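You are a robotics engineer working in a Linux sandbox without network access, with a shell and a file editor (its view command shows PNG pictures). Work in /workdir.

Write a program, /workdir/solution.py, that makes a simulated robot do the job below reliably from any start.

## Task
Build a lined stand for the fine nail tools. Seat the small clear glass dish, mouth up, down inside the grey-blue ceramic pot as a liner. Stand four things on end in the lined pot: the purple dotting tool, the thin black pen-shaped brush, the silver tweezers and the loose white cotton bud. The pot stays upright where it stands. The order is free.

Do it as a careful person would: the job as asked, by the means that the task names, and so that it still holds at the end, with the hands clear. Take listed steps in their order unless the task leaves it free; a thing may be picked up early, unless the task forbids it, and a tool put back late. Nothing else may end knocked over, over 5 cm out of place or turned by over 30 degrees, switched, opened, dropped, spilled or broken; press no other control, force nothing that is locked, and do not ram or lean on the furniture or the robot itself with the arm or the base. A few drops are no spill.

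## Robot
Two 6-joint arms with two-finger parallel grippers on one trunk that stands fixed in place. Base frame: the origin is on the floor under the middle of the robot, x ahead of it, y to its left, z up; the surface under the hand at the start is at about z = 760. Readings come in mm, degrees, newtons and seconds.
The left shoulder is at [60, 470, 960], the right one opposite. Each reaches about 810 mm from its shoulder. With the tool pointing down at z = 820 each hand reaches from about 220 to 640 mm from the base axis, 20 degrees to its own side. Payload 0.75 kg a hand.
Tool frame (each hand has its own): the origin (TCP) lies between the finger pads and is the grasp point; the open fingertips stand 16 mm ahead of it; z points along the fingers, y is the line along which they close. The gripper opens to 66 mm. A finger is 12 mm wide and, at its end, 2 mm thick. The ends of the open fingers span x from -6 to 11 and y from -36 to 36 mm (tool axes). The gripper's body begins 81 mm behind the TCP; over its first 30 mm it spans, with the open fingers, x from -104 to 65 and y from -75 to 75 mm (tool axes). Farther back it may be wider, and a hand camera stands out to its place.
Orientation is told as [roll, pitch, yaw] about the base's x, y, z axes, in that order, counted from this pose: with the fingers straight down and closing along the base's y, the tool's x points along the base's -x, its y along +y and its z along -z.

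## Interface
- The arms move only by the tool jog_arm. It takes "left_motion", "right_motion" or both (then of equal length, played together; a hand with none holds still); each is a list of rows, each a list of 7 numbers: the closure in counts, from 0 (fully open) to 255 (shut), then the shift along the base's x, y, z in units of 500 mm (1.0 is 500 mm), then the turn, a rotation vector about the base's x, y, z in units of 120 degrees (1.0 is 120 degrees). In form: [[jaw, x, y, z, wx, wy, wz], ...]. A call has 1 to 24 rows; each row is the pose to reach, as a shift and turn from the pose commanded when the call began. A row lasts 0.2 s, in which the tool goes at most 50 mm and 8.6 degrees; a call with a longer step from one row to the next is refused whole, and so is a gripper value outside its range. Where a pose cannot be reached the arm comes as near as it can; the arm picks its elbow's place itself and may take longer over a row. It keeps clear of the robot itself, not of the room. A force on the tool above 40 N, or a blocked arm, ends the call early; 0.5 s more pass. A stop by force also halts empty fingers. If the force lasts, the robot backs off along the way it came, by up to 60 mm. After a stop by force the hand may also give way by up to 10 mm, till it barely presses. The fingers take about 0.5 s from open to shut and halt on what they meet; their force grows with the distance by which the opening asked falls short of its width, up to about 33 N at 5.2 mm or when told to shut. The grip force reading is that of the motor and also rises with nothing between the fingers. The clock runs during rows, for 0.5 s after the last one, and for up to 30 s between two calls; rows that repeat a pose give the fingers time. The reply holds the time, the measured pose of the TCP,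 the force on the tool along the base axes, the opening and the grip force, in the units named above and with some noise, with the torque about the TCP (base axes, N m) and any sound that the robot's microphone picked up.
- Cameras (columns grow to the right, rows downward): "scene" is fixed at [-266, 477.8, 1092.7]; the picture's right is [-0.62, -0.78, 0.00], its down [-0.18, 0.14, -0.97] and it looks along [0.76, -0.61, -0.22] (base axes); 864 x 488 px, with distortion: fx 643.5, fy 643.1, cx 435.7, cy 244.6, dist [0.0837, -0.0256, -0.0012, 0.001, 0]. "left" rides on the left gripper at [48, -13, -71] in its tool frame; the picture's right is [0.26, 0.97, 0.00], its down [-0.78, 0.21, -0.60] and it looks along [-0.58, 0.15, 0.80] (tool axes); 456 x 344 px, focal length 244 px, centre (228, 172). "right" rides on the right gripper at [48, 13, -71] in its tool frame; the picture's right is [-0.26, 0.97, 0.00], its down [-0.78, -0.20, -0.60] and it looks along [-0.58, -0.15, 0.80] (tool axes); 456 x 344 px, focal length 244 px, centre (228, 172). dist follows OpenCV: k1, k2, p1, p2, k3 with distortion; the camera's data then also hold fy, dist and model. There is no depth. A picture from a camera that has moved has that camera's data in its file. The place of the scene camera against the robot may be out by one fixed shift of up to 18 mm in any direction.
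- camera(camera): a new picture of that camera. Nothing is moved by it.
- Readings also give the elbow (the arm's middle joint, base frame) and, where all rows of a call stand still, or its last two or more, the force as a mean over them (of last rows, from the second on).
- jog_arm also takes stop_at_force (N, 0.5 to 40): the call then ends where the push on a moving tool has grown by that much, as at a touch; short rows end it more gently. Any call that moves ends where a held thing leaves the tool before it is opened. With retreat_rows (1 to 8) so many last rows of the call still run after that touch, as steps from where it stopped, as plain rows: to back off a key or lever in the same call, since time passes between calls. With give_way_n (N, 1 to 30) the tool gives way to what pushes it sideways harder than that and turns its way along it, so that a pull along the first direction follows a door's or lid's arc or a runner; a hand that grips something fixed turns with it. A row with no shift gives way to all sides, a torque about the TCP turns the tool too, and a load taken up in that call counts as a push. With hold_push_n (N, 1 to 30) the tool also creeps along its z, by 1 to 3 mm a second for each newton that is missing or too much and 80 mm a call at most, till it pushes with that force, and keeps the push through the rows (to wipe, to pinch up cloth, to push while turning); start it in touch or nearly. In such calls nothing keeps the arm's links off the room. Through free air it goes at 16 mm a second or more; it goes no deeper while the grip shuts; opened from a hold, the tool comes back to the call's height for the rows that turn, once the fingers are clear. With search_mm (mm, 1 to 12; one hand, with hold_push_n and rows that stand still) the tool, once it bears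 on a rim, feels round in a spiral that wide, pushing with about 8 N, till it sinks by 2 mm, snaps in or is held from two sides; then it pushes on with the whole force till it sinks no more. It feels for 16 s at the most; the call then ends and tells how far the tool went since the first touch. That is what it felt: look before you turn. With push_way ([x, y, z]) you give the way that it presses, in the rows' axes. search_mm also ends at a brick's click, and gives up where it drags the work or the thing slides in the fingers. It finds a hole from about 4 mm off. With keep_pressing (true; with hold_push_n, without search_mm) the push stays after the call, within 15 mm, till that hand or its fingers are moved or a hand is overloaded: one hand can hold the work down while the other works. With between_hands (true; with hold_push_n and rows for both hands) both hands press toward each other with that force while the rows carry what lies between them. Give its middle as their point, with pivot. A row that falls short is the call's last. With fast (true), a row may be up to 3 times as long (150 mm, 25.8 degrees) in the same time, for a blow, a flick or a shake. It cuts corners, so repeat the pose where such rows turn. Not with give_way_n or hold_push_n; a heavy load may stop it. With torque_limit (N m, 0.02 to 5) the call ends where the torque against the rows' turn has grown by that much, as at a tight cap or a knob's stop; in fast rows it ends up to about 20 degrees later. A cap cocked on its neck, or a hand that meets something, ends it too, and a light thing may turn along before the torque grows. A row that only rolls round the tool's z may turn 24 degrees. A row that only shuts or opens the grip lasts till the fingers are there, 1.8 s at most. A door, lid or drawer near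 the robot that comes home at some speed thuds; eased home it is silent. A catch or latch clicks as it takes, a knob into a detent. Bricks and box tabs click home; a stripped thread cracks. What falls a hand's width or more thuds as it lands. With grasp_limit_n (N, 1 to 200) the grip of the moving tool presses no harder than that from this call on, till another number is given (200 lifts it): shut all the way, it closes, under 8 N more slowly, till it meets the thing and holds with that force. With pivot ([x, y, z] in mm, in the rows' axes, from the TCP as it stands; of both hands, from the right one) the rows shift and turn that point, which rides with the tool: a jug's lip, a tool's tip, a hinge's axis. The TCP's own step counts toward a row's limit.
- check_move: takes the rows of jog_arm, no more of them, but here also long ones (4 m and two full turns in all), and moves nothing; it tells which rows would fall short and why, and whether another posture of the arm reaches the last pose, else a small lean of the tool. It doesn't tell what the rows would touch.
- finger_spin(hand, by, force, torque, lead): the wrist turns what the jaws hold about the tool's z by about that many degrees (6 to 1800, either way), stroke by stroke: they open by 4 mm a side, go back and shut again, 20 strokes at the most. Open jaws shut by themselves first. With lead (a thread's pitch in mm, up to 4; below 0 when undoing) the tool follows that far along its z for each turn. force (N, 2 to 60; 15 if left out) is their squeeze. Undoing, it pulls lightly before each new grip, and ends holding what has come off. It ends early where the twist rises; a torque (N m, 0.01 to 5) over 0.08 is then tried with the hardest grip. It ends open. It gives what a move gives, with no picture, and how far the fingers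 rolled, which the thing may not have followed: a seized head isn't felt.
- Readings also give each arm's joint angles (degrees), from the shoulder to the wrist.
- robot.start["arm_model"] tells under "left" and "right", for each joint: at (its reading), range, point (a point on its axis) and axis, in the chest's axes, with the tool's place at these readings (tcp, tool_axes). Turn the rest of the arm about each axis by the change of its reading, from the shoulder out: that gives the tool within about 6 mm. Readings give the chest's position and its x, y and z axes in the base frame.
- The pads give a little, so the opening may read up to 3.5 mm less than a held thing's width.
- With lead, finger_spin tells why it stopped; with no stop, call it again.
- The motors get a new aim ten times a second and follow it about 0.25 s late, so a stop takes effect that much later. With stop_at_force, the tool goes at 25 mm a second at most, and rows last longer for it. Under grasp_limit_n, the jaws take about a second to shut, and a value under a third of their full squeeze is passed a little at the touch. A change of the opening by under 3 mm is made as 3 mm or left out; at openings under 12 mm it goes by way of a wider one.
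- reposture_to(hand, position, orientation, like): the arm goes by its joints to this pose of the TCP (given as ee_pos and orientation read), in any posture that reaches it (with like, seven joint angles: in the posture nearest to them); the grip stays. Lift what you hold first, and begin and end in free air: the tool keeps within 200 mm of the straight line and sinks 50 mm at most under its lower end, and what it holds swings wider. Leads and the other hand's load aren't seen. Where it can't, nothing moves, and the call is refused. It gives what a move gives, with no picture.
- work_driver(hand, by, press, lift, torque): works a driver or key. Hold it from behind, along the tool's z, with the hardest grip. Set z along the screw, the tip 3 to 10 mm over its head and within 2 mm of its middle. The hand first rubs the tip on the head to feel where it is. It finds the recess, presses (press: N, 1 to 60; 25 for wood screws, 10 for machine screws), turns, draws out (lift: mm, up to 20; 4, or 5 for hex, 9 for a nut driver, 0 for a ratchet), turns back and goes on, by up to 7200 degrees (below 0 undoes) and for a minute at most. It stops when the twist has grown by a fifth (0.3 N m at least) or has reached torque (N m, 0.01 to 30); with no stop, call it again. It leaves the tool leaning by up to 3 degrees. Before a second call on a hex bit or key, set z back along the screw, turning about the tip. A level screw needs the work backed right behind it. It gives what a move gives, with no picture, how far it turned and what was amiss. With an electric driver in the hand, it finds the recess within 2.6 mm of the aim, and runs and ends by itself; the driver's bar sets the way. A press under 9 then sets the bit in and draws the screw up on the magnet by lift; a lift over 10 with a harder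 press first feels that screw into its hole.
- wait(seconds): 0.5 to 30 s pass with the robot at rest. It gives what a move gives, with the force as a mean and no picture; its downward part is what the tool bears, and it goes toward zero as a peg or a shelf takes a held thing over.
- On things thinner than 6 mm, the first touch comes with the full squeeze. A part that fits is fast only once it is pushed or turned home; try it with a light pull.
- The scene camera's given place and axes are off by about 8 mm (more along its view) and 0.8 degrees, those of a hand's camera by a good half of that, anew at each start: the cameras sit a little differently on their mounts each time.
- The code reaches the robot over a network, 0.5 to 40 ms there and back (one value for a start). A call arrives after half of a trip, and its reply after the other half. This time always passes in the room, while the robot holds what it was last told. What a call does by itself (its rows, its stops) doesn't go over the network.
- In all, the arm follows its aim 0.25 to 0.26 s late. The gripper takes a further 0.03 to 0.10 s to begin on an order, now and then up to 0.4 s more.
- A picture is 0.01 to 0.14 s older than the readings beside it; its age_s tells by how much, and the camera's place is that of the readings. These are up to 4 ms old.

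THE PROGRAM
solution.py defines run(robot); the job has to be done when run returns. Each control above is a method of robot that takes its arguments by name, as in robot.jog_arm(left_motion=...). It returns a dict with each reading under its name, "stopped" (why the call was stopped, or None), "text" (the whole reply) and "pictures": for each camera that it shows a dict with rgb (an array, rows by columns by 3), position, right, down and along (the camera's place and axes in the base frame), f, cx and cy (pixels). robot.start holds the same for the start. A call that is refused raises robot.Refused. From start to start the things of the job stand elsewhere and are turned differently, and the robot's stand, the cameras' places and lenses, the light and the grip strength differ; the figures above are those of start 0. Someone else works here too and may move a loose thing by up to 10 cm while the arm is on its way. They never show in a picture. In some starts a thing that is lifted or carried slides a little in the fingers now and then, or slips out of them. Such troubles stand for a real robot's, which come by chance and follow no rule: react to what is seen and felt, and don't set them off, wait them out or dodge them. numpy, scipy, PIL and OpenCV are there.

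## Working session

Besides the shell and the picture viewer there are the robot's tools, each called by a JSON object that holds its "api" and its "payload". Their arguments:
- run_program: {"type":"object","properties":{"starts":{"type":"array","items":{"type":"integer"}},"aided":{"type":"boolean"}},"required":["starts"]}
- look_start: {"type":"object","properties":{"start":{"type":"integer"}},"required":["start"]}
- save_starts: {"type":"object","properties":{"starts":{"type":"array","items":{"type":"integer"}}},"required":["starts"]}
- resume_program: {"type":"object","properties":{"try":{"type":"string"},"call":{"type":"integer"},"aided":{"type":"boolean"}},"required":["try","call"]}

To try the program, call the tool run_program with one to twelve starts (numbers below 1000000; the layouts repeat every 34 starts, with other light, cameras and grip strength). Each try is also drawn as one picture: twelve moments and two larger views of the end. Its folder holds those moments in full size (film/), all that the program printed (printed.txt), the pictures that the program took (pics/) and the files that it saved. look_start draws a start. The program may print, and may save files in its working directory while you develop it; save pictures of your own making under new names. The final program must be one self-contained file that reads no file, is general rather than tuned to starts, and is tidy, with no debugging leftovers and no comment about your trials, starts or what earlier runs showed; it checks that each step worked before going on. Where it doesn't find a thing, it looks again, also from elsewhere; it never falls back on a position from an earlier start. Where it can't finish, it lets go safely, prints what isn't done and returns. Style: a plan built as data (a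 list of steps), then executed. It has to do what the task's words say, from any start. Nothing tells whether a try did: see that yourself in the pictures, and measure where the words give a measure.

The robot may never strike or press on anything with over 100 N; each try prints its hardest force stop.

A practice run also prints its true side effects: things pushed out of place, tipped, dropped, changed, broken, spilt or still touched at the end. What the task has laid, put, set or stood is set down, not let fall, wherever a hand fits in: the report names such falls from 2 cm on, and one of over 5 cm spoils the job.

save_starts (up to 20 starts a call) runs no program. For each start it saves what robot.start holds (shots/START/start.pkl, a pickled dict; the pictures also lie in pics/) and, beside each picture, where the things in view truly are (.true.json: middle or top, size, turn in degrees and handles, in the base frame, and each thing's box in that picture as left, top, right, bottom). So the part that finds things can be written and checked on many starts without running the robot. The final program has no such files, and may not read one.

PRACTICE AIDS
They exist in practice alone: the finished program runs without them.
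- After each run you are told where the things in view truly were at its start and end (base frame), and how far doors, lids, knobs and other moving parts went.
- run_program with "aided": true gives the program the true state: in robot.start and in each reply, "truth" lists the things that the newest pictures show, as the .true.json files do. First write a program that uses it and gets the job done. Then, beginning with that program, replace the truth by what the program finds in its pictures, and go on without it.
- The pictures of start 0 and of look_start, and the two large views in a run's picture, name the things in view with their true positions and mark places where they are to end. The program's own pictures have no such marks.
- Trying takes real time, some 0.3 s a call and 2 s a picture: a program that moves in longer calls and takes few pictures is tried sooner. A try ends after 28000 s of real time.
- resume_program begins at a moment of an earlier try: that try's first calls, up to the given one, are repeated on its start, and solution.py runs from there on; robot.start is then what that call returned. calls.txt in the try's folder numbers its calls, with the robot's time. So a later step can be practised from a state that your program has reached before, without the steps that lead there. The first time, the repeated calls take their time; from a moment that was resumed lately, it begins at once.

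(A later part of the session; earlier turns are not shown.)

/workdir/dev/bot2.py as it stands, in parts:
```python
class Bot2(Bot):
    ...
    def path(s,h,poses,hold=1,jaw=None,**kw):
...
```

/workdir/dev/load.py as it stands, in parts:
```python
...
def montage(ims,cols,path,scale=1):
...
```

```bash
cd /workdir; sed -n 1,420p solution.py
```

```text
"""Builds a lined stand: seats the glass dish in the pot, then stands four nail tools in it.

The hand cameras first tour the table.  Their pictures calibrate both arms and show where the
things lie.  Each thing is then looked at from close by, picked up, measured in the fingers and
lowered into the pot while the other hand's camera watches.  The steps are listed in PLAN.
"""
import collections
import contextlib
import functools
import itertools
from dataclasses import dataclass

import cv2
import numpy as np
from scipy import ndimage
from scipy.optimize import minimize
from scipy.spatial.distance import cdist
from scipy.spatial.transform import Rotation

# ------------------------------------------------------------------------------------------
# Dimensions (mm and degrees).  The "hand frame" has the tool's axes and its origin in the
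# middle of the fingertips' ends.
# ------------------------------------------------------------------------------------------
TABLE = 760.0
MAT = TABLE + 1.0
FULL_OPENING = 66.0
TIP_WIDTH = 11.0
TIP_IN_TOOL = np.array([2.5, 0.0, 16.0])
DOWN = np.diag([-1.0, 1.0, -1.0])  # tool axes at orientation [0, 0, 0]
UP = np.array([0.0, 0.0, 1.0])
# Sections of a finger: distance behind the tip, from x, to x, inner y, outer y.
FINGER = np.array([[0, -5.5, 5.5, 0, 1.2], [50, -23.5, 18, 2, 23.5], [70, -30, 29, 4, 28],
                   [97, -30, 29, 4, 29]])
# Boxes round the rest of the hand: x, y and z ranges.
HAND_BOXES = [((-32, 24), (-76, 76), (-128, -96)), ((-108, -55), (-24, 24), (-150, -104)),
              ((30, 64), (-26, 26), (-128, -92)), ((-45, 40), (-45, 45), (-235, -128))]


class Trouble(Exception):
    """A step did not work; the text says why."""


class FellShort(Trouble):
    """An arm gave up a move part of the way."""


def unit(v):
    return np.asarray(v, float) / np.linalg.norm(v)


def turn(vector):
    """The rotation matrix of a rotation vector in degrees."""
    return cv2.Rodrigues(np.radians(np.asarray(vector, float)))[0]


def turn_vector(matrix):
    return Rotation.from_matrix(matrix).as_rotvec(degrees=True)


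def about_x(angle):
    return turn([angle, 0, 0])


def about_y(angle):
    return turn([0, angle, 0])


def about_z(angle):
    return turn([0, 0, angle])


def heading(angle):
    return np.array([np.cos(np.radians(angle)), np.sin(np.radians(angle)), 0.0])


def bearing(vector):
    return np.degrees(np.arctan2(vector[1], vector[0]))


def at_height(point, z):
    return np.array([point[0], point[1], z], float)


def hand_axes(yaw, pitch=0.0, roll=0.0):
    """Fingers down, camera on the side opposite to `yaw`; a positive pitch lifts the camera."""
    return about_z(yaw) @ DOWN @ about_x(roll) @ about_y(pitch)


def finger_points(opening, sign, step=6.0):
    """Points on the outline of one finger, in the hand frame."""
    back = np.r_[np.arange(0, FINGER[-1, 0], step), FINGER[:, 0]]
    x0, x1, inner, outer = (np.interp(back, FINGER[:, 0], FINGER[:, k]) for k in range(1, 5))
    return np.vstack([np.c_[x0 + (x1 - x0) * share, sign * (y + opening / 2), -back]
                      for share in np.linspace(0, 1, 5) for y in (inner, outer)])


def finger_parts(tip, axes, opening):
    """Both fingers in the room, as convex bodies."""
    fingers = [finger_points(opening, sign) for sign in (1, -1)]
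    return [tip + points[way * (points[:, 2] + FINGER[1, 0]) >= 0] @ axes.T for points in fingers for way in (1, -1)]


@functools.lru_cache(maxsize=64)
def hand_points(opening):
    """Points on the whole hand, in the hand frame."""
    body = [point for box in HAND_BOXES for point in
            itertools.product(*(np.linspace(low, high, int((high - low) / 25) + 2) for low, high in box))]
    return np.vstack([finger_points(opening, 1), finger_points(opening, -1), body])


def circle(middle, radius, z):
    return np.array([at_height(middle, z) + radius * heading(angle) for angle in range(0, 360, 15)])


# ------------------------------------------------------------------------------------------
# An arm's kinematics
# ------------------------------------------------------------------------------------------
class Chain:
    """A six-joint arm as its motors read it, and the correction that gives its true pose.

    The correction holds joint offsets (6), the base's shift (3) and turn (3), and the
    camera's shift (3) and turn (3) on its mount.
    """
    SPREAD = np.r_[1.5, 1.2, 1.2, 3, 2.5, 3, 8, 8, 6, [0.3] * 3, [5] * 3, [0.5] * 3]
    LINK_TO_TOOL = np.array([[0.0, 0, 1], [0, 1, 0], [-1, 0, 0]])

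    def __init__(self, model, chest):
        _, shoulder, _, elbow, _, wrist, _ = np.array(model["point"])
        self.side = np.sign(model["axis"][0][2])
        self.shoulder = shoulder + chest
        self.upper = np.linalg.norm(elbow - shoulder)
        self.fore = np.linalg.norm(wrist - elbow)
        self.hand = np.linalg.norm(model["tcp"] - wrist)
        slope = np.degrees(np.arcsin((elbow - shoulder)[2] / self.upper))
        lean = (90 - slope) * np.sign((elbow - shoulder)[:2] @ (wrist - shoulder)[:2])
        self.kink = lean - model["at"][1]
        self.limits = np.delete(model["range"], 2, 0)
        self.correction = np.zeros(len(self.SPREAD))
        self.mount = None            # the camera's place and axes in the tool frame
        self.tip_in_camera = None

    def forward(self, q):
        waist = about_z(self.side * q[0])
        fore = waist @ about_y(q[1] + q[2] - 90)
        axes = (fore @ about_x(self.side * q[3]) @ about_y(q[4]) @ about_x(self.side * q[5])
                @ self.LINK_TO_TOOL)
        upper = waist @ about_y(q[1] + self.kink - 90)
        return (self.shoulder + upper[:, 0] * self.upper + fore[:, 0] * self.fore
                + axes[:, 2] * self.hand), axes

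    def inverse(self, position, axes):
        """Joint angles for a tool pose; the arm is left stretched where it is too short."""
        wrist = position - axes[:, 2] * self.hand - self.shoulder
        span = np.linalg.norm(wrist)
        bend = [np.degrees(np.arccos(np.clip((a * a + span * span - b * b) / (2 * a * span), -1, 1)))
                for a, b in ((self.upper, self.fore), (self.fore, self.upper))]
        shoulder = 90 - self.kink - np.degrees(np.arcsin(wrist[2] / span)) - bend[0]
        elbow = sum(bend) + self.kink
        rest = ((about_z(bearing(wrist)) @ about_y(shoulder + elbow - 90)).T @ axes
                @ self.LINK_TO_TOOL.T)
        roll, pitch, spin = np.degrees([np.arctan2(rest[1, 0], -rest[2, 0]),
                                        np.arccos(np.clip(rest[0, 0], -1, 1)),
                                        np.arctan2(rest[0, 1], rest[0, 2])])
        return np.array([self.side * bearing(wrist), shoulder, elbow, self.side * roll, pitch,
                         self.side * spin])

    def true_tool(self, q, correction):
        position, axes = self.forward(q + correction[:6])
        base = turn(correction[9:12])
        return self.shoulder + correction[6:9] + base @ (position - self.shoulder), base @ axes

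    def true_mount(self, correction):
        return self.mount[0] + correction[12:15], turn(correction[15:18]) @ self.mount[1]

    def camera(self, q, correction=None):
        correction = self.correction if correction is None else correction
        position, axes = self.true_tool(q, correction)
        place, view_axes = self.true_mount(correction)
        return position + axes @ place, axes @ view_axes

    def tip_offset(self):
        if self.tip_in_camera is None:
            return TIP_IN_TOOL
        place, view_axes = self.true_mount(self.correction)
        return place + view_axes @ self.tip_in_camera

    def pose(self, q):
        """The true hand frame at these joint readings."""
        position, axes = self.true_tool(q, self.correction)
        return position + axes @ self.tip_offset(), axes

    def solve(self, tip, axes):
        """The joint readings at which the hand frame truly has this pose."""
        base = turn(self.correction[9:12])
        position = tip - axes @ self.tip_offset() - self.correction[6:9] - self.shoulder
        return self.inverse(self.shoulder + base.T @ position, base.T @ axes) - self.correction[:6]

    def stretch(self, q):
        """By how many degrees the elbow is so straight that the joints' friction reads as a large force."""
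        return max(self.kink + 33 - q[2], 0)

    def ease(self, q):
        """How many degrees a posture keeps from limits, a straight arm and a straight wrist."""
        return min((q - self.limits[:, 0]).min() - 4, (self.limits[:, 1] - q).min() - 4,
                   (q[2] - self.kink - 16) / 1.5, q[4] - 16)

    def outline(self, q):
        """Points on the open hand and round the forearm."""
        tip, axes = self.pose(q)
        wrist = tip - axes[:, 2] * (self.hand + TIP_IN_TOOL[2])
        elbow = self.shoulder + (about_z(self.side * q[0]) @ about_y(q[1] + self.kink - 90))[:, 0] * self.upper
        forearm = np.linspace(wrist, elbow, 8)[:, None] + 40 * np.vstack([np.eye(3), -np.eye(3)])
        return np.vstack([tip + hand_points(FULL_OPENING)[::3] @ axes.T, *forearm])


# ------------------------------------------------------------------------------------------
# Pictures
# ------------------------------------------------------------------------------------------
class View:
    """A hand camera's picture, placed by the arm's latest correction."""

    def __init__(self, chain, picture, opening):
        self.chain, self.rgb, self.opening = chain, np.asarray(picture["rgb"]), opening
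        self.shade = np.log(self.rgb.mean(axis=2, dtype=np.float32) + 8)
        self.focal = picture["f"]
        self.centre = np.array([picture["cx"], picture["cy"]]) - 0.5
        axes = np.c_[picture["right"], picture["down"], picture["along"]] @ chain.mount[1].T
        self.q = chain.inverse(picture["position"] - axes @ chain.mount[0], axes)
        self.place()

    def place(self):
        self.origin, self.axes = self.chain.camera(self.q)
        self.free = np.pad(np.ones(np.subtract(self.shade.shape, 4), np.uint8), 2)
        if self.chain.tip_in_camera is not None:
            self.free = self.without(finger_parts(*self.chain.pose(self.q), self.opening))

    def without(self, bodies):
        """The free pixels that none of these convex bodies covers."""
        free = self.free.copy()
        for points in bodies:
            points = points[(points - self.origin) @ self.axes[:, 2] > 8]
            if len(points) > 2:
                hull = cv2.convexHull(np.round(self.project(points)).astype(np.int32))
                cv2.fillConvexPoly(free, hull, 0)
                cv2.polylines(free, [hull], True, 0, 6)
        return free

    def project(self, points):
        local = (points - self.origin) @ self.axes
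        return self.centre + self.focal * local[..., :2] / np.maximum(local[..., 2:], 1.0)

    def rays(self, pixels):
        flat = (np.asarray(pixels, float) - self.centre) / self.focal
        return np.concatenate([flat, np.ones_like(flat[..., :1])], -1)

    def sample(self, image, points, interpolation=cv2.INTER_LINEAR):
        """The image's values at a two-dimensional array of points in the room."""
        pixels = self.project(points).astype(np.float32)
        return cv2.remap(image, pixels[..., 0], pixels[..., 1], interpolation,
                         borderMode=cv2.BORDER_REPLICATE)

    def shows(self, points, hidden=()):
        return self.sample(self.without(hidden), points, cv2.INTER_NEAREST) > 0

    def weight(self, points, hidden=()):
        """How well the picture shows these points of a level plane: about 1 from 250 mm above."""
        offset = (points - self.origin).astype(np.float32)
        square = np.sum(offset ** 2, axis=-1)
        return self.shows(points, hidden) * np.minimum((250 * offset[..., 2] / square) ** 2, 2)


# ------------------------------------------------------------------------------------------
# Moving an arm
# ------------------------------------------------------------------------------------------
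class Arm:
    """Moves one arm in terms of its true hand frame, allowing for sag and friction."""
    PLAY = np.array([0.1, 1.55, 0.7, 0.1, 0.0, 0.0])  # lost motion of a joint that turns back
    STIFFNESS = 13.0                                  # newtons at the hand per degree at the shoulder
    STILL = np.array([0.06, 0.07, 0.09, 0.25, 0.2, 0.5])

    def __init__(self, robot, name, reply):
        self.robot, self.name = robot, name
        self.reply = reply               # the latest readings, shared by both arms
        self.chain = Chain(robot.start["arm_model"][name], robot.start["chest position"])
        self.jaw = 0.0
        self.load = np.zeros((0, 3))     # points of what is held, in the hand frame
        self.forget_command()

    def forget_command(self):
        self.command = self.q
        self.way = np.zeros(6)

    def read_pose(self):
        angles = self.reply[self.name + "_orientation"]
        return (np.array(self.reply[self.name + "_ee_pos"]),
                Rotation.from_euler("xyz", angles, degrees=True).as_matrix() @ DOWN)

    @property
    def q(self):
        return self.chain.inverse(*self.read_pose())

    @property
    def pose(self):
        return self.chain.pose(self.q)

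    @property
    def opening(self):
        return self.reply[self.name + "_grip_width"]

    @property
    def push(self):
        return self.reply[self.name + "_ft_force"][2]

    def look(self):
        picture = self.robot.camera(camera=self.name)["pictures"][self.name]
        if self.chain.mount is None:
            position, axes = self.read_pose()
            view_axes = np.c_[picture["right"], picture["down"], picture["along"]]
            self.chain.mount = (axes.T @ (picture["position"] - position),
                                Rotation.from_matrix(axes.T @ view_axes).as_matrix())
        return View(self.chain, picture, self.opening)

    def send(self, commands):
        """Plays joint commands as rows of jog_arm."""
        poses = [self.chain.forward(self.command)]
        steps = []
        for start, end in zip([self.command] + commands, commands):
            goal = self.chain.forward(end)
            count = int(max(np.linalg.norm(goal[0] - poses[-1][0]) / 46,
                            np.linalg.norm(turn_vector(goal[1] @ poses[-1][1].T)) / 8.0)) + 1
            for k in range(1, count + 1):
                steps.append(start + (end - start) * k / count)
                poses.append(self.chain.forward(steps[-1]))
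        for first in range(0, len(steps), 20):
            position, axes = poses[first]
            rows = [[float(v) for v in (self.jaw, *((p - position) / 500), *(turn_vector(a @ axes.T) / 120))]
                    for p, a in poses[first + 1:first + 21]]
            lag = self.command - self.q
            self.reply.update(self.robot.jog_arm(**{self.name + "_motion": rows}))
            self.command = steps[first + len(rows) - 1]
            if self.reply["stopped"]:
                self.forget_command()
                by_friction = "force" in self.reply["stopped"] and self.chain.stretch(self.q) > 0
                kind = FellShort if by_friction else Trouble
                raise kind(f"the {self.name} arm was stopped: {self.reply['stopped']}")
            if "as far as the arm can" in self.reply["text"] or np.abs(self.command - self.q - lag).max() > 9:
                self.command = self.q + lag
                raise FellShort(f"the {self.name} arm fell short of its aim")

    def follow(self, path):
        """Goes through these joint readings, leading each joint by its present lag."""
        previous = self.q
        lead = self.command - previous
        commands = []
        for q in path:
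            moving = np.abs(q - previous) > self.STILL
            way = np.where(moving, np.sign(q - previous), self.way)
            lead = lead + (way - self.way) * self.PLAY / 2
            previous = np.where(moving, q, previous)
            self.way = way
            commands.append(previous + lead)
        self.send(commands + commands[-1:])

    def straight(self, start, tip, axes, step):
        """Joint readings along a straight line from a pose."""
        swing = turn_vector(axes @ start[1].T)
        count = int(max(np.linalg.norm(tip - start[0]) / step, np.linalg.norm(swing) / 5)) + 1
        return [self.chain.solve(start[0] + (tip - start[0]) * k / count, turn(swing * k / count) @ start[1])
                for k in range(1, count + 1)]

    def slide(self, tip, axes, step=15.0):
        for slower in (1, 2, 3, 3):
            with contextlib.suppress(FellShort):
                return self.follow(self.straight(self.pose, tip, axes, step / slower))
        raise Trouble(f"the {self.name} hand cannot be brought to {np.round(tip)}")

    def lower(self, tip, axes, stages):
        """Comes straight down by these heights over the pose; each makes up for the last one's error."""
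        for height in (*stages, 0):
            self.slide(tip + height * UP, axes, step=5.0)

    def settle(self, tip, axes):
        """Makes up for what a descent has left over, unless it is blocked; tells whether it is down."""
        for _ in range(2):
            error = self.pose[0] - tip
            if (error[2] > 1.8 or np.linalg.norm(error[:2]) > 2.2) and self.push < 10:
                self.slide(tip, axes)
        return self.pose[0][2] < tip[2] + 5

    def touch_down(self, tip, axes):
        """Comes down until the hand or its load rests on the table, then eases off."""
        self.lower(tip - 2.5 * UP, axes, (18, 9))
        self.send([self.command + self.q - self.chain.solve(tip - 2.5 * UP, axes)])
        if self.push > 7:
            self.send([self.command - [0, min(self.push - 5, 8) / self.STIFFNESS, 0, 0, 0, 0]])

    def lowest(self, q):
        tip, axes = self.chain.pose(q)
        return tip[2] + (np.vstack([hand_points(round(self.opening)), self.load]) @ axes[2]).min()

    def raised(self, q, height):
        """The posture lifted at the shoulder, if need be, until all is above this height."""
        q = q.copy()
        while self.lowest(q) < height:
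            q[1] -= 0.3
        return q

    def way_up(self, q, height):
        """Postures straight up from this one, to that height or as far as the arm reaches with ease."""
        tip, axes = self.chain.pose(q)
        rise = max(height - self.lowest(q), 0.0)
        path = self.straight((tip, axes), tip + rise * UP, axes, 25.0)
        return [q] + list(itertools.takewhile(
            lambda p: self.chain.ease(p) > -2 and (self.lowest(p) < RIM + 20 or not self.chain.stretch(p)), path))

    def way_in(self, q, height):
        """Postures that bend a stretched arm: shoulder and elbow both up, then both down."""
        if not self.chain.stretch(q):
            return []
        bent = self.raised(q + [0, 0, self.chain.stretch(q) + 3, 0, 0, 0], height)
```

```bash
cd /workdir; cat dev/load.py | head -80; python3 -c "
from PIL import Image
im=Image.open('runs/022_start1001/film.png'); print(im.size)
im=Image.open('runs/022_start1001/film/11_511s.png'); print(im.size)
"; tail -30 runs/022_start1001/calls.txt
```

```text
"""offline helpers"""
import pickle,glob,sys,os
import numpy as np, cv2
def src(*names):
    g={'note':lambda *a:None}
    for n in names: exec(compile(open(f'/workdir/src/{n}.py').read(),n,'exec'),g)
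    return g
class Fake:
    def __init__(s,start): s.start=start
def load(run,G):
    start,calls,dbg=pickle.load(open(f'{run}/rec.pkl','rb'))
    fake=Fake(start)
    arms={n:G['Arm'](fake,n,start) for n in ('left','right')}
    views=[];last=start
    for k,(name,kw,r) in enumerate(calls):
        if name=='camera':
            a=arms[kw['camera']]; a.reply=last
            fake.camera=lambda camera,r=r:r
            v=a.look(); v.truth={t['name']:t for t in r.get('truth',[])}; v.name=a.name; v.k=k
            v.qs={}
            for n,b in arms.items():
                b.reply=last; v.qs[n]=(b.q,b.opening)
            views.append(v)
        elif 'left_ee_pos' in r: last=r
    if dbg and 'chains' in dbg:
        for a,(c,m,t) in zip(arms.values(),dbg['chains']):
            a.chain.correction=c; a.chain.tip_in_camera=t
        for v in views: v.place()
    return arms,views,dbg,calls,start
def truth(views):
    T={}
    for v in views:
        for k,t in v.truth.items(): T.setdefault(k,t)
    return T
def montage(ims,cols,path,scale=1):
    h=max(i.shape[0] for i in ims); w=max(i.shape[1] for i in ims)
    rows=(len(ims)+cols-1)//cols
    M=np.zeros((rows*h,cols*w,3),np.uint8)
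    for k,i in enumerate(ims):
        if i.ndim==2: i=np.dstack([i]*3)
        M[k//cols*h:k//cols*h+i.shape[0],k%cols*w:k%cols*w+i.shape[1]]=i
    if scale!=1: M=cv2.resize(M,None,fx=scale,fy=scale,interpolation=cv2.INTER_AREA if scale<1 else cv2.INTER_CUBIC)
    cv2.imwrite(path,M[...,::-1])
def ring(c,r,z,n=60):
    a=np.linspace(0,2*np.pi,n); return np.c_[c[0]+r*np.cos(a),c[1]+r*np.sin(a),np.full(n,z)]
def draw(im,v,pts,col,z=1,dots=False):
    p=(v.project(np.asarray(pts,float))+0.5)*z-0.5
    if dots:
        for x in p: cv2.circle(im,tuple(np.round(x*16).astype(int)),16,col,-1,cv2.LINE_AA,4)
    else: cv2.polylines(im,[np.round(p*16).astype(np.int32)],False,col,1,cv2.LINE_AA,4)
(1280, 1000)
(640, 400)
270 465.1 s jog_arm
271 466.2 s jog_arm
272 467.5 s jog_arm
273 468.2 s jog_arm
274 468.9 s jog_arm
275 470.2 s jog_arm
276 471.8 s jog_arm
277 476.4 s jog_arm
278 478.7 s jog_arm
279 483.4 s jog_arm
280 484.1 s jog_arm
281 484.8 s jog_arm
282 484.8 s camera
283 485.7 s jog_arm
284 485.7 s camera
285 487.1 s jog_arm
286 487.1 s camera
287 488.1 s jog_arm
288 489.4 s jog_arm
289 491.9 s jog_arm
290 493.4 s jog_arm
291 494.5 s jog_arm
292 495.8 s jog_arm
293 497.9 s jog_arm
294 499.2 s jog_arm
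295 499.2 s camera
296 504.0 s jog_arm
297 504.7 s jog_arm
298 509.2 s jog_arm
299 511.3 s jog_arm
```

View /workdir/runs/022_start1001/film.png

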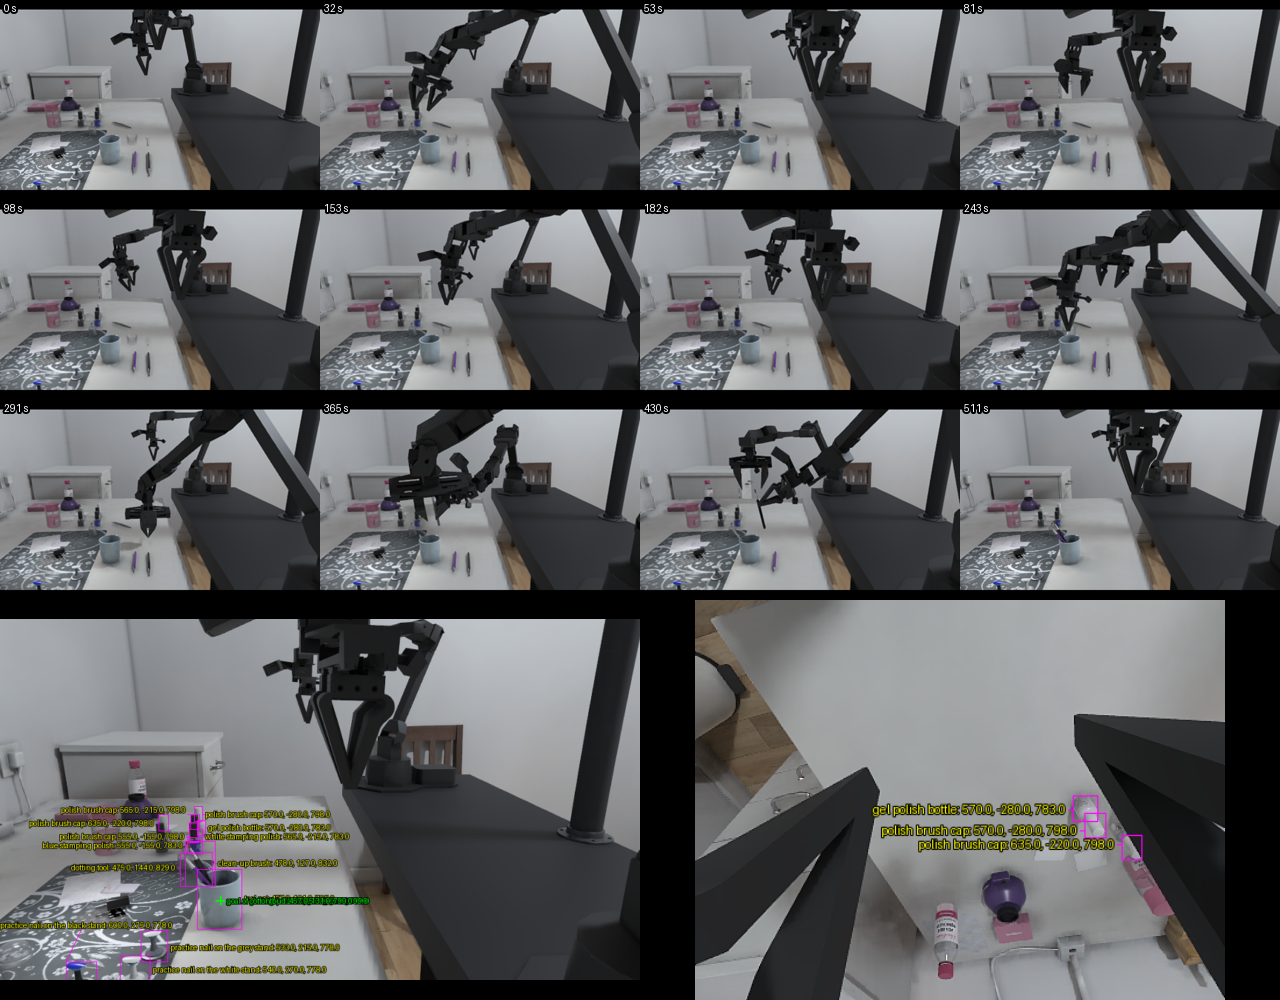

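```bash
cd /workdir; sed -n 1180,1657p solution.py
```

```text
    return (points[..., 2] > RIM) | (np.linalg.norm(at_rim[..., :2] - pot[:2], axis=-1) < POT.bore - 0.5)


def dish_scores(views, feet, frames, pot=None):
    """For each pose of the dish, how well the pictures' edges follow its circles."""
    radial = circle([0, 0], 1, 0) @ np.swapaxes(frames, 1, 2)
    round_about = np.cross(frames[:, None, :, 2], radial)
    agreement, evidence = 0.0, 10.0
    for view in views:
        shade = blur(view.shade, 0.8)
        slope = (cv2.Scharr(shade, -1, 1, 0) + 1j * cv2.Scharr(shade, -1, 0, 1)) / 32
        edges = slope ** 2 / (np.abs(slope) ** 2 + 0.01 ** 2)
        edges = blur(np.dstack([edges.real, edges.imag]).astype(np.float32), 1.0)
        for radius, level, share in DISH.circles:
            points = feet[:, None] + level * frames[:, None, :, 2] + radius * radial
            course = (view.project(points + round_about) - view.project(points)) @ [1, 1j]
            weight = share * view.shows(points) * (1 if pot is None else seen_in_pot(view, points, pot))
            crossing = (view.sample(edges, points) @ [1, 1j] * course.conj() / course).real
            agreement = agreement - np.sum(weight * crossing, axis=1)
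            evidence = evidence + weight.sum(axis=1)
    return agreement / evidence


def measure_pinch(grasp, view, pose):
    """The grasp as the holding hand's picture shows it, and a score."""
    guesses = np.array(list(itertools.product(range(-45, 46, 3), range(-6, 7), (-1, 0, 1), range(-8, 9))))
    frames = pose[1] @ Rotation.from_euler("y", guesses[:, :1], degrees=True).as_matrix() @ grasp.axes.T
    feet = pose[0] + guesses[:, 1:] @ pose[1].T - frames @ grasp.tip
    scores = dish_scores([view], feet, frames) - np.abs(guesses) @ [0.001, 0.003, 0.003, 0.003]
    best = np.argmax(scores)
    return Grasp(DISH, grasp.arm, (pose[0] - feet[best]) @ frames[best], frames[best].T @ pose[1],
                 grasp.opening, grasp.cost), scores[best]


def measure_liner(pot, views):
    """The dish on the pot's floor: the middle of its foot, its axis, and a score."""
    tilts = (14, 22, 30, 38, 46, 56, 70, 82)
    leans = [np.zeros(3)] + [tilt * heading(angle) for tilt in tilts for angle in range(0, 360, 15)]
    shifts = plane_grid((-8, -8), (9, 9), 0).reshape(-1, 3)
    feet, frames = [], []
    for frame in map(turn, leans):
        body = dish_outline() @ frame.T
        middle = at_height((body.max(axis=0) + body.min(axis=0)) / 2, body[:, 2].min())
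        for shift in shifts - middle:
            if np.linalg.norm((body + shift)[:, :2], axis=1).max() < POT.bore + 2:
                feet.append(at_height(pot, POT_FLOOR) + shift)
                frames.append(frame)
    feet, frames = np.array(feet), np.array(frames)
    scores = dish_scores(views, feet, frames, pot)
    best = np.argmax(scores - 0.04 * (frames[:, 2, 2] < 0.99))
    return feet[best], frames[best][:, 2], scores[best]


# ------------------------------------------------------------------------------------------
# Watching one hand's work with the other hand's camera
# ------------------------------------------------------------------------------------------
def change_map(view, other):
    """For each pixel, from 0 to 1, how surely two pictures from one post differ there."""
    pixels = np.dstack(np.meshgrid(*map(np.arange, view.shade.shape[::-1])))
    points = view.origin + 300 * view.rays(pixels) @ view.axes.T
    new = blur(view.rgb + np.float32(8), 0.7)
    old = other.sample(blur(other.rgb + np.float32(8), 0.7), points, cv2.INTER_CUBIC)
    light = cv2.medianBlur(np.clip(128 * new / old + 0.5, 0, 255).astype(np.uint8), 31) / np.float32(128)
    size = np.sum((new - old * light) ** 2, axis=2)
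    edges = cv2.morphologyEx(old.mean(axis=2), cv2.MORPH_GRADIENT, np.ones((3, 3)))
    return size / (size + 8 * np.median(size[view.free > 0]) + (0.4 * edges) ** 2)


def line_evidence(view, change, lines, width, hidden):
    """For each point of these lines, how far a changed stripe of this width runs through it."""
    side = np.cross(lines[:, -1:] - lines[:, :1], lines - view.origin)
    side /= np.linalg.norm(side, axis=-1, keepdims=True)

    def mean(offsets):
        return np.mean([view.sample(change, lines + offset * side) for offset in offsets], axis=0)

    stripe = mean((-width / 4, 0, width / 4)) - mean((-width / 2 - 3, width / 2 + 3))
    return (stripe - 0.22) * view.shows(lines, hidden)


def measure_held(rod, held, views, poses):
    """How the rod sits in the hand, from two pictures with the hand at two poses; and a score."""
    hold = -held.foot @ held.way
    grip = held.foot + hold * held.way
    along = np.arange(8.0, rod.length)
    guesses = list(itertools.product(np.arange(-48, 49, 1.5), range(-6, 7)))
    ways = np.array([about_y(swing) @ held.way for swing, _ in guesses])
    starts = grip + np.cross(ways, [0, 1, 0]) * np.array(guesses)[:, 1:]
    lines = starts[:, None] - along[:, None] * ways[:, None]
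    hidden = [part for tip, axes in poses for part in finger_parts(tip, axes, rod.thickness)]
    evidence = sum(line_evidence(view, change_map(view, other), tip + lines @ axes.T, rod.thickness, hidden)
                   for view, other, (tip, axes) in zip(views, views[::-1], poses))
    scores = np.cumsum(evidence, axis=1) - 0.12 * np.abs(along - hold) - (np.abs(guesses) @ [0.04, 0.3])[:, None]
    line, end = np.unravel_index(np.argmax(scores), scores.shape)
    return Held(lines[line, end], ways[line]), scores[line, end]


def standing_score(rod, pot, view, earlier, hidden):
    """How clearly the picture shows a rod that leans in the pot and that the earlier ones lack."""
    lines = []
    for angle, out, aside in itertools.product(range(0, 360, 5), (-10, -3, 4, 11), (-6, 0, 6)):
        foot = at_height(pot, LINER_FLOOR) + out * heading(angle) + aside * heading(angle + 90)
        for reach in (POT.bore - rod.thickness / 2, POT.bore - 10):
            way = unit(at_height(pot, RIM) + reach * heading(angle) - foot)
            lines.append(foot + np.arange(20, rod.length - rod.point / 2)[:, None] * way)
    lines = np.array(lines)
    change = np.min([change_map(view, other) for other in earlier], axis=0)
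    return (line_evidence(view, change, lines, rod.thickness, hidden) * seen_in_pot(view, lines, pot)).sum(axis=1).max()


# ------------------------------------------------------------------------------------------
# The steps of the job
# ------------------------------------------------------------------------------------------
# Poses of the left hand from which to take pictures, mirrored for the right one:
# x, y, z, yaw, pitch, roll.
OVERVIEWS = [(270, 200, 990, 0, 5, 0), (260, 60, 980, 0, 5, 0), (370, 130, 980, 0, 10, 0),
             (390, 40, 930, 10, -12, 0), (460, 170, 950, 60, -5, 0), (490, 130, 930, 125, -10, 0)]
SLANTED_VIEWS = [(470, 120, 930, -10, -35, 0), (480, 60, 930, 75, -40, 0), (400, 260, 930, -30, 0, 25)]
EMPTY = 0.35        # shut fingers that read less may hold nothing


class Job:
    def __init__(self, robot):
        reply = dict(robot.start)
        self.arms = [Arm(robot, "left", reply), Arm(robot, "right", reply)]
        self.table = Table()
        self.grasp = None       # by which a thing is being held
        self.taken_from = None
        self.shifts = itertools.cycle([(0, 0), (15, 25), (-10, -20)])

    def other(self, arm):
        return self.arms[arm is self.arms[0]]

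    def travel(self, arm, tip, axes):
        arm.travel(tip, axes, self.table.height)

    def park(self, arm):
        if np.linalg.norm(arm.pose[0] - arm.rest_pose[0]) > 30:
            self.travel(arm, *arm.rest_pose)

    # Looking
    def look_at(self, arm, target, yaw, slope, nearest, other=None):
        self.travel(arm, *plan_watching(arm, target, yaw, slope, nearest, self.table, other))
        arm.grip(FULL_OPENING)
        return arm.look_still()

    def tour(self, poses):
        """Each hand's pictures from these poses, which are shifted a little every time."""
        forward, outward = next(self.shifts)
        views = {}
        for arm in self.arms:
            self.park(self.other(arm))
            arm.grip(FULL_OPENING)
            side, views[arm] = arm.chain.side, []
            for x, y, z, yaw, pitch, roll in poses:
                self.travel(arm, (x + forward, -side * (y + outward), z), hand_axes(side * yaw, pitch, side * roll))
                views[arm].append(arm.look_still())
        return views

    def survey(self):
        """Calibrates both arms on the patterned mat, and notes where everything lies."""
        tours = self.tour(OVERVIEWS + SLANTED_VIEWS)
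        views = sum(tours.values(), [])
        for arm, own in tours.items():
            arm.chain.tip_in_camera = find_fingertips(own)
        for view in views:
            view.place()
        pairs = flat_matches(views)
        if len(pairs) < 15 or fit_corrections([arm.chain for arm in self.arms], views, pairs) > 0.6:
            raise Trouble("the pictures of the table do not agree")
        for arm in self.arms:
            if np.linalg.norm(arm.chain.tip_offset() - TIP_IN_TOOL) > 4.5:
                raise Trouble(f"the {arm.name} fingertips are not where the camera should show them")
        self.table.read(views)

    def search(self):
        self.table.read(sum(self.tour(OVERVIEWS).values(), []))

    def approach(self, thing):
        """Brings a hand just over the thing, which two close looks or a fresh search must show unmoved."""
        doubted = None
        for _ in range(4):
            if not {thing, POT} <= set(self.table.spots):
                self.search()
            believed = self.table.spots.pop(thing, None)
            if believed is None:
                raise Trouble(f"the {thing.name} was not found")
            unmoved = doubted is not None and np.linalg.norm(believed.middle - doubted.middle) < 6
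            grasp, direct = plan_grasp(thing, believed, self.arms, self.table)
            arm = grasp.arm
            self.park(self.other(arm))
            view = self.look_at(arm, believed.middle, bearing(-grasp.pose(believed)[1][:, 0]), 75, 180)
            spot = self.table.refine(thing, view, believed) or (believed if unmoved else None)
            if spot:
                tip, axes = grasp.pose(spot)
                arm.grip(grasp.opening)
                self.travel(arm, tip + 28 * UP, axes)
                view = arm.look_still()
                if is_there(thing, spot, view) or unmoved:
                    self.table.spots[thing] = spot
                    return grasp, direct
            doubted = believed
        raise Trouble(f"the {thing.name} could not be made out")

    # Taking and putting down
    def has_slipped(self):
        arm = self.grasp.arm
        return arm.opening < self.grasp.thing.grip[0] or "left the tool" in (arm.reply.get("stopped") or "")

    def check_grip(self):
        if self.has_slipped():
            raise Trouble(f"the {self.grasp.thing.name} has slipped out of the fingers")

    def let_go(self, opening):
        arm, self.grasp = self.grasp.arm, None
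        arm.load = np.zeros((0, 3))
        arm.grip(opening)

    def pick(self, thing):
        grasp, direct = self.approach(thing)
        arm, spot = grasp.arm, self.table.spots[thing]
        tip, axes = grasp.pose(spot)
        self.table.tries[thing] += 1
        if thing is DISH:
            arm.lower(tip, axes, (16, 8))
            if not arm.settle(tip, axes):
                raise Trouble("the fingers did not come down astride the dish's wall")
        else:
            arm.touch_down(tip, axes)
        arm.grip(0)
        if not thing.grip[0] < arm.opening < thing.grip[1]:
            raise Trouble(f"the fingers did not close on the {thing.name} as they should")
        self.grasp, self.taken_from = grasp, self.table.spots.pop(thing)
        arm.load = (thing_points(thing, spot) - tip) @ axes
        arm.slide(tip + 30 * UP, axes, step=10)
        self.check_grip()
        return direct

    def put_down(self):
        grasp, arm = self.grasp, self.grasp.arm
        self.table.moves[grasp.thing] += 1
        spot = plan_put_down(grasp, self.arms, self.table) or self.taken_from
        tip, axes = grasp.pose(spot)
        self.park(self.other(arm))
        self.travel(arm, tip + 30 * UP, axes)
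        arm.touch_down(tip, axes)
        self.let_go(grasp.opening)
        self.table.spots[grasp.thing] = spot
        arm.slide(tip + 40 * UP, axes, step=10)

    def fetch(self, thing):
        """Takes the thing up, by way of another place where it can't go straight to the pot."""
        for _ in range(3):
            if self.pick(thing):
                return self.grasp
            self.put_down()
        raise Trouble(f"no hand can take the {thing.name} to the pot")

    def recover(self):
        """Sets down what is held and brings both hands clear."""
        for arm in self.arms:
            arm.forget_command()
        if self.grasp and self.has_slipped():
            tip, axes = self.grasp.arm.pose
            if np.linalg.norm((tip + axes @ self.grasp.arm.load.mean(axis=0) - self.table.pot)[:2]) < POT.bore:
                self.table.inside.append(self.grasp.thing)
            self.let_go(9)
        if self.grasp:
            self.put_down()
        for arm in self.arms:
            if arm.jaw == 255:
                arm.grip(arm.opening + 8)
        for arm in sorted(self.arms, key=lambda one: -one.pose[0][2]):
            self.park(arm)

    # Working at the pot
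    def watch_pot(self, poses, level, yaw, slope):
        """Posts the free hand's camera on the pot; tells whether it stands where it was."""
        holder = self.grasp.arm
        outline = np.vstack([holder.chain.outline(holder.chain.solve(*pose)) for pose in poses])
        believed, views = self.table.spots[POT], []
        for swing, steeper in ((0, 0), (30, 15), (-30, 25)):
            views.append(self.look_at(self.other(holder), at_height(believed.middle, level), yaw + swing,
                                      slope + steeper, 220, outline))
            seen = find_vessel(POT, views, around(believed, 130))
            if seen.gap(believed) < 7:
                return True
        if seen.score < POT.least_score:
            raise Trouble("the pot is not to be seen")
        self.table.spots[POT] = seen
        self.park(self.other(holder))
        return False

    def make_sure_gone(self, thing):
        """For a thing that was let go in the pot but can't be made out in there."""
        self.search()
        if thing in self.table.spots:
            self.table.inside.remove(thing)
            raise Trouble(f"the {thing.name} is on the table, not in the pot")
        print(f"The {thing.name} is hard to see in the pot, but it is nowhere on the table.")

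    def line(self):
        """Puts the dish into the pot, and sets it right until it is seen to sit flat."""
        if DISH in self.table.inside:
            self.make_sure_gone(DISH)
        else:
            self.lower_dish()
        for _ in range(4):
            foot, axis, score = self.look_into_pot()
            if score < 0.45:
                self.make_sure_gone(DISH)
            if axis[2] > 0.99:
                self.table.liner_offset = at_height(foot - self.table.pot, 0)
                self.table.wanted.remove(DISH)
                return
            self.right_dish(foot, axis)
        raise Trouble("the glass dish does not sit flat in the pot")

    def lower_dish(self):
        """Takes the dish, tilted, as deep into the pot as the fingers go, and lets it settle."""
        arm = self.fetch(DISH).arm
        for _ in range(3):
            tip, axes = self.release_for_dish()
            above, beside = (at_height(tip, RIM + 52) + short * unit(at_height(arm.chain.shoulder - tip, 0))
                             for short in (12, 90))
            self.travel(arm, beside, axes)
            if self.watch_pot([(point, axes) for point in (beside, above, tip)], RIM, -50 * arm.chain.side, 45):
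                break
        else:
            raise Trouble("the pot does not keep its place")
        arm.slide(above, axes)
        self.check_grip()
        grasp, score = measure_pinch(self.grasp, arm.look(), arm.pose)
        if score > 0.2:
            self.grasp = grasp
            tip, axes = self.release_for_dish(axes)
        arm.lower(tip, axes, RIM - tip[2] + np.array([48, 40, 32, 22, 8, -6]))
        if not arm.settle(tip, axes):
            raise Trouble("the glass dish does not go into the pot")
        self.check_grip()
        self.table.inside.append(DISH)
        self.let_go(9)
        arm.slide(at_height(tip, RIM + 52), axes, step=6)

    def release_for_dish(self, near=None):
        cost, pose = plan_lining(self.grasp, self.table, near)
        if cost > HARDEST + 10:
            raise Trouble("the glass dish cannot be taken into the pot as it is held")
        return pose

    def look_into_pot(self):
        arm = min(self.arms, key=lambda one: np.linalg.norm(self.table.pot - one.chain.shoulder))
        self.park(self.other(arm))
        yaw = bearing(self.table.pot - arm.chain.shoulder)
        views = [self.look_at(arm, at_height(self.table.pot, RIM - 30), yaw + swing, 80, 170) for swing in (-40, 40)]
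        pot = find_vessel(POT, views, around(self.table.spots[POT], 100))
        if pot.score < POT.least_score:
            self.search()
            raise Trouble("the pot was not to be seen")
        foot, axis, score = measure_liner(pot.middle, views)
        self.table.spots[POT] = pot
        return foot, axis, score

    def right_dish(self, foot, axis):
        plans = {arm: plan_righting(arm, self.table.pot, foot, axis) for arm in self.arms}
        arm = min(plans, key=lambda one: plans[one][0])
        cost, (over, start, *push) = plans[arm]
        if cost == np.inf:
            raise Trouble("no hand can reach the leaning dish")
        self.park(self.other(arm))
        arm.grip(0)
        self.travel(arm, *over)
        arm.lower(*start, (40, 25, 10))
        for pose in push:
            arm.slide(*pose, step=4)

    def stand(self, rod):
        if rod in self.table.inside or not self.lower_rod(rod):
            self.make_sure_gone(rod)
        self.table.wanted.remove(rod)

    def lower_rod(self, rod):
        """Turns the rod upright and sets it into the liner; tells whether it is seen to stand."""
        arm, held = self.fetch(rod).arm, Held.by(self.grasp)
        watcher = self.other(arm)
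        for _ in range(3):
            yaw = self.bearing_for(rod, held)
            poses = standing_poses(rod, held, self.table, yaw)
            self.travel(arm, *poses[0])
            if self.watch_pot(poses, RIM + 45, yaw - 90 * arm.chain.side, 30):
                break
        else:
            raise Trouble("the pot does not keep its place")
        for _ in range(3):
            views, places = [], []
            for pose in poses[:2]:
                arm.slide(*pose)
                views.append(watcher.look())
                places.append(arm.pose)
            self.check_grip()
            seen, score = measure_held(rod, held, views, places)
            if score < 8:
                if arm.opening < EMPTY:
                    raise Trouble(f"the {rod.name} is not to be seen in the fingers")
                break
            moved, held = np.linalg.norm(seen.foot - held.foot), seen
            yaw = self.bearing_for(rod, held, (yaw - 15, yaw, yaw + 15)) if moved > 8 else yaw
            poses = standing_poses(rod, held, self.table, yaw)
            if moved < 8:
                break
        else:
            raise Trouble(f"the {rod.name} does not keep still in the fingers")
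        _, over, (tip, axes) = poses
        if (tip + axes @ held.foot)[2] > LINER_FLOOR + 25:
            raise Trouble(f"the {rod.name} is held too short to be set down")
        arm.slide(over[0], axes)
        arm.lower(tip, axes, (over[0][2] - tip[2] - 18, 30, 10))
        self.check_grip()
        self.table.inside.append(rod)
        self.let_go(18)
        arm.slide(tip - 45 * axes[:, 2] + 18 * UP, axes, step=8)
        arm.slide(*places[0])
        after = watcher.look()
        score = standing_score(rod, self.table.pot, after, views, finger_parts(*arm.pose, 20))
        self.park(watcher)
        return score > 5

    def bearing_for(self, rod, held, *yaws):
        cost, yaw = plan_standing(self.grasp.arm, rod, held, self.table, *yaws)
        if cost > HARDEST + 10:
            raise Trouble(f"the {rod.name} cannot be brought upright over the pot")
        return yaw


# What each step is to achieve, how, and whether the later steps depend on it.
PLAN = [
    ("look over the table", Job.survey, (), True),
    ("seat the glass dish in the pot", Job.line, (), True),
    ("stand the cotton bud in the pot", Job.stand, (BUD,), False),
    ("stand the tweezers in the pot", Job.stand, (TWEEZERS,), False),
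    ("stand the brush in the pot", Job.stand, (BRUSH,), False),
    ("stand the dotting tool in the pot", Job.stand, (DOTTER,), False),
]
ATTEMPTS = 5


def run(robot):
    job = Job(robot)

    def attempt(action, *things):
        try:
            action(job, *things)
            return True
        except (Trouble, robot.Refused, ValueError) as trouble:
            print(f"Trouble: {trouble}")
            return False

    def recover():
        return any(attempt(Job.recover) for _ in range(3))

    steps, left = [(step, True) for step in PLAN], []
    while steps:
        step, may_wait = steps.pop(0)
        aim, action, things, needed = step
        done = attempt(action, *things)
        for _ in range(ATTEMPTS - 1):
            done = done or (recover() and attempt(action, *things))
        if done:
            continue
        if not recover() or needed:
            left += [aim] + [later[0] for later, _ in steps]
            break
        if may_wait and steps:
            steps.append((step, False))
        else:
            left.append(aim)
    recover()
    print("Not done: " + "; ".join(left) if left else "Done: the lined pot holds all four things.")
```

```bash
cd /workdir; cat > /tmp/m.py <<'E'
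import sys,glob,cv2,numpy as np
sys.path.insert(0,'dev')
from load import montage
run=sys.argv[1]; n=int(sys.argv[2])
fs=sorted(glob.glob(f'runs/{run}/pics/*.png'))[-n:]
ims=[]
for f in fs:
    im=cv2.imread(f)[...,::-1].copy(); cv2.putText(im,f.split('/')[-1],(4,14),0,0.5,(255,255,0),1); ims.append(im)
montage(ims,4,'/tmp/m.png',0.85)
E
python3 /tmp/m.py 022_start1001 20
```

```text
(no output)
```

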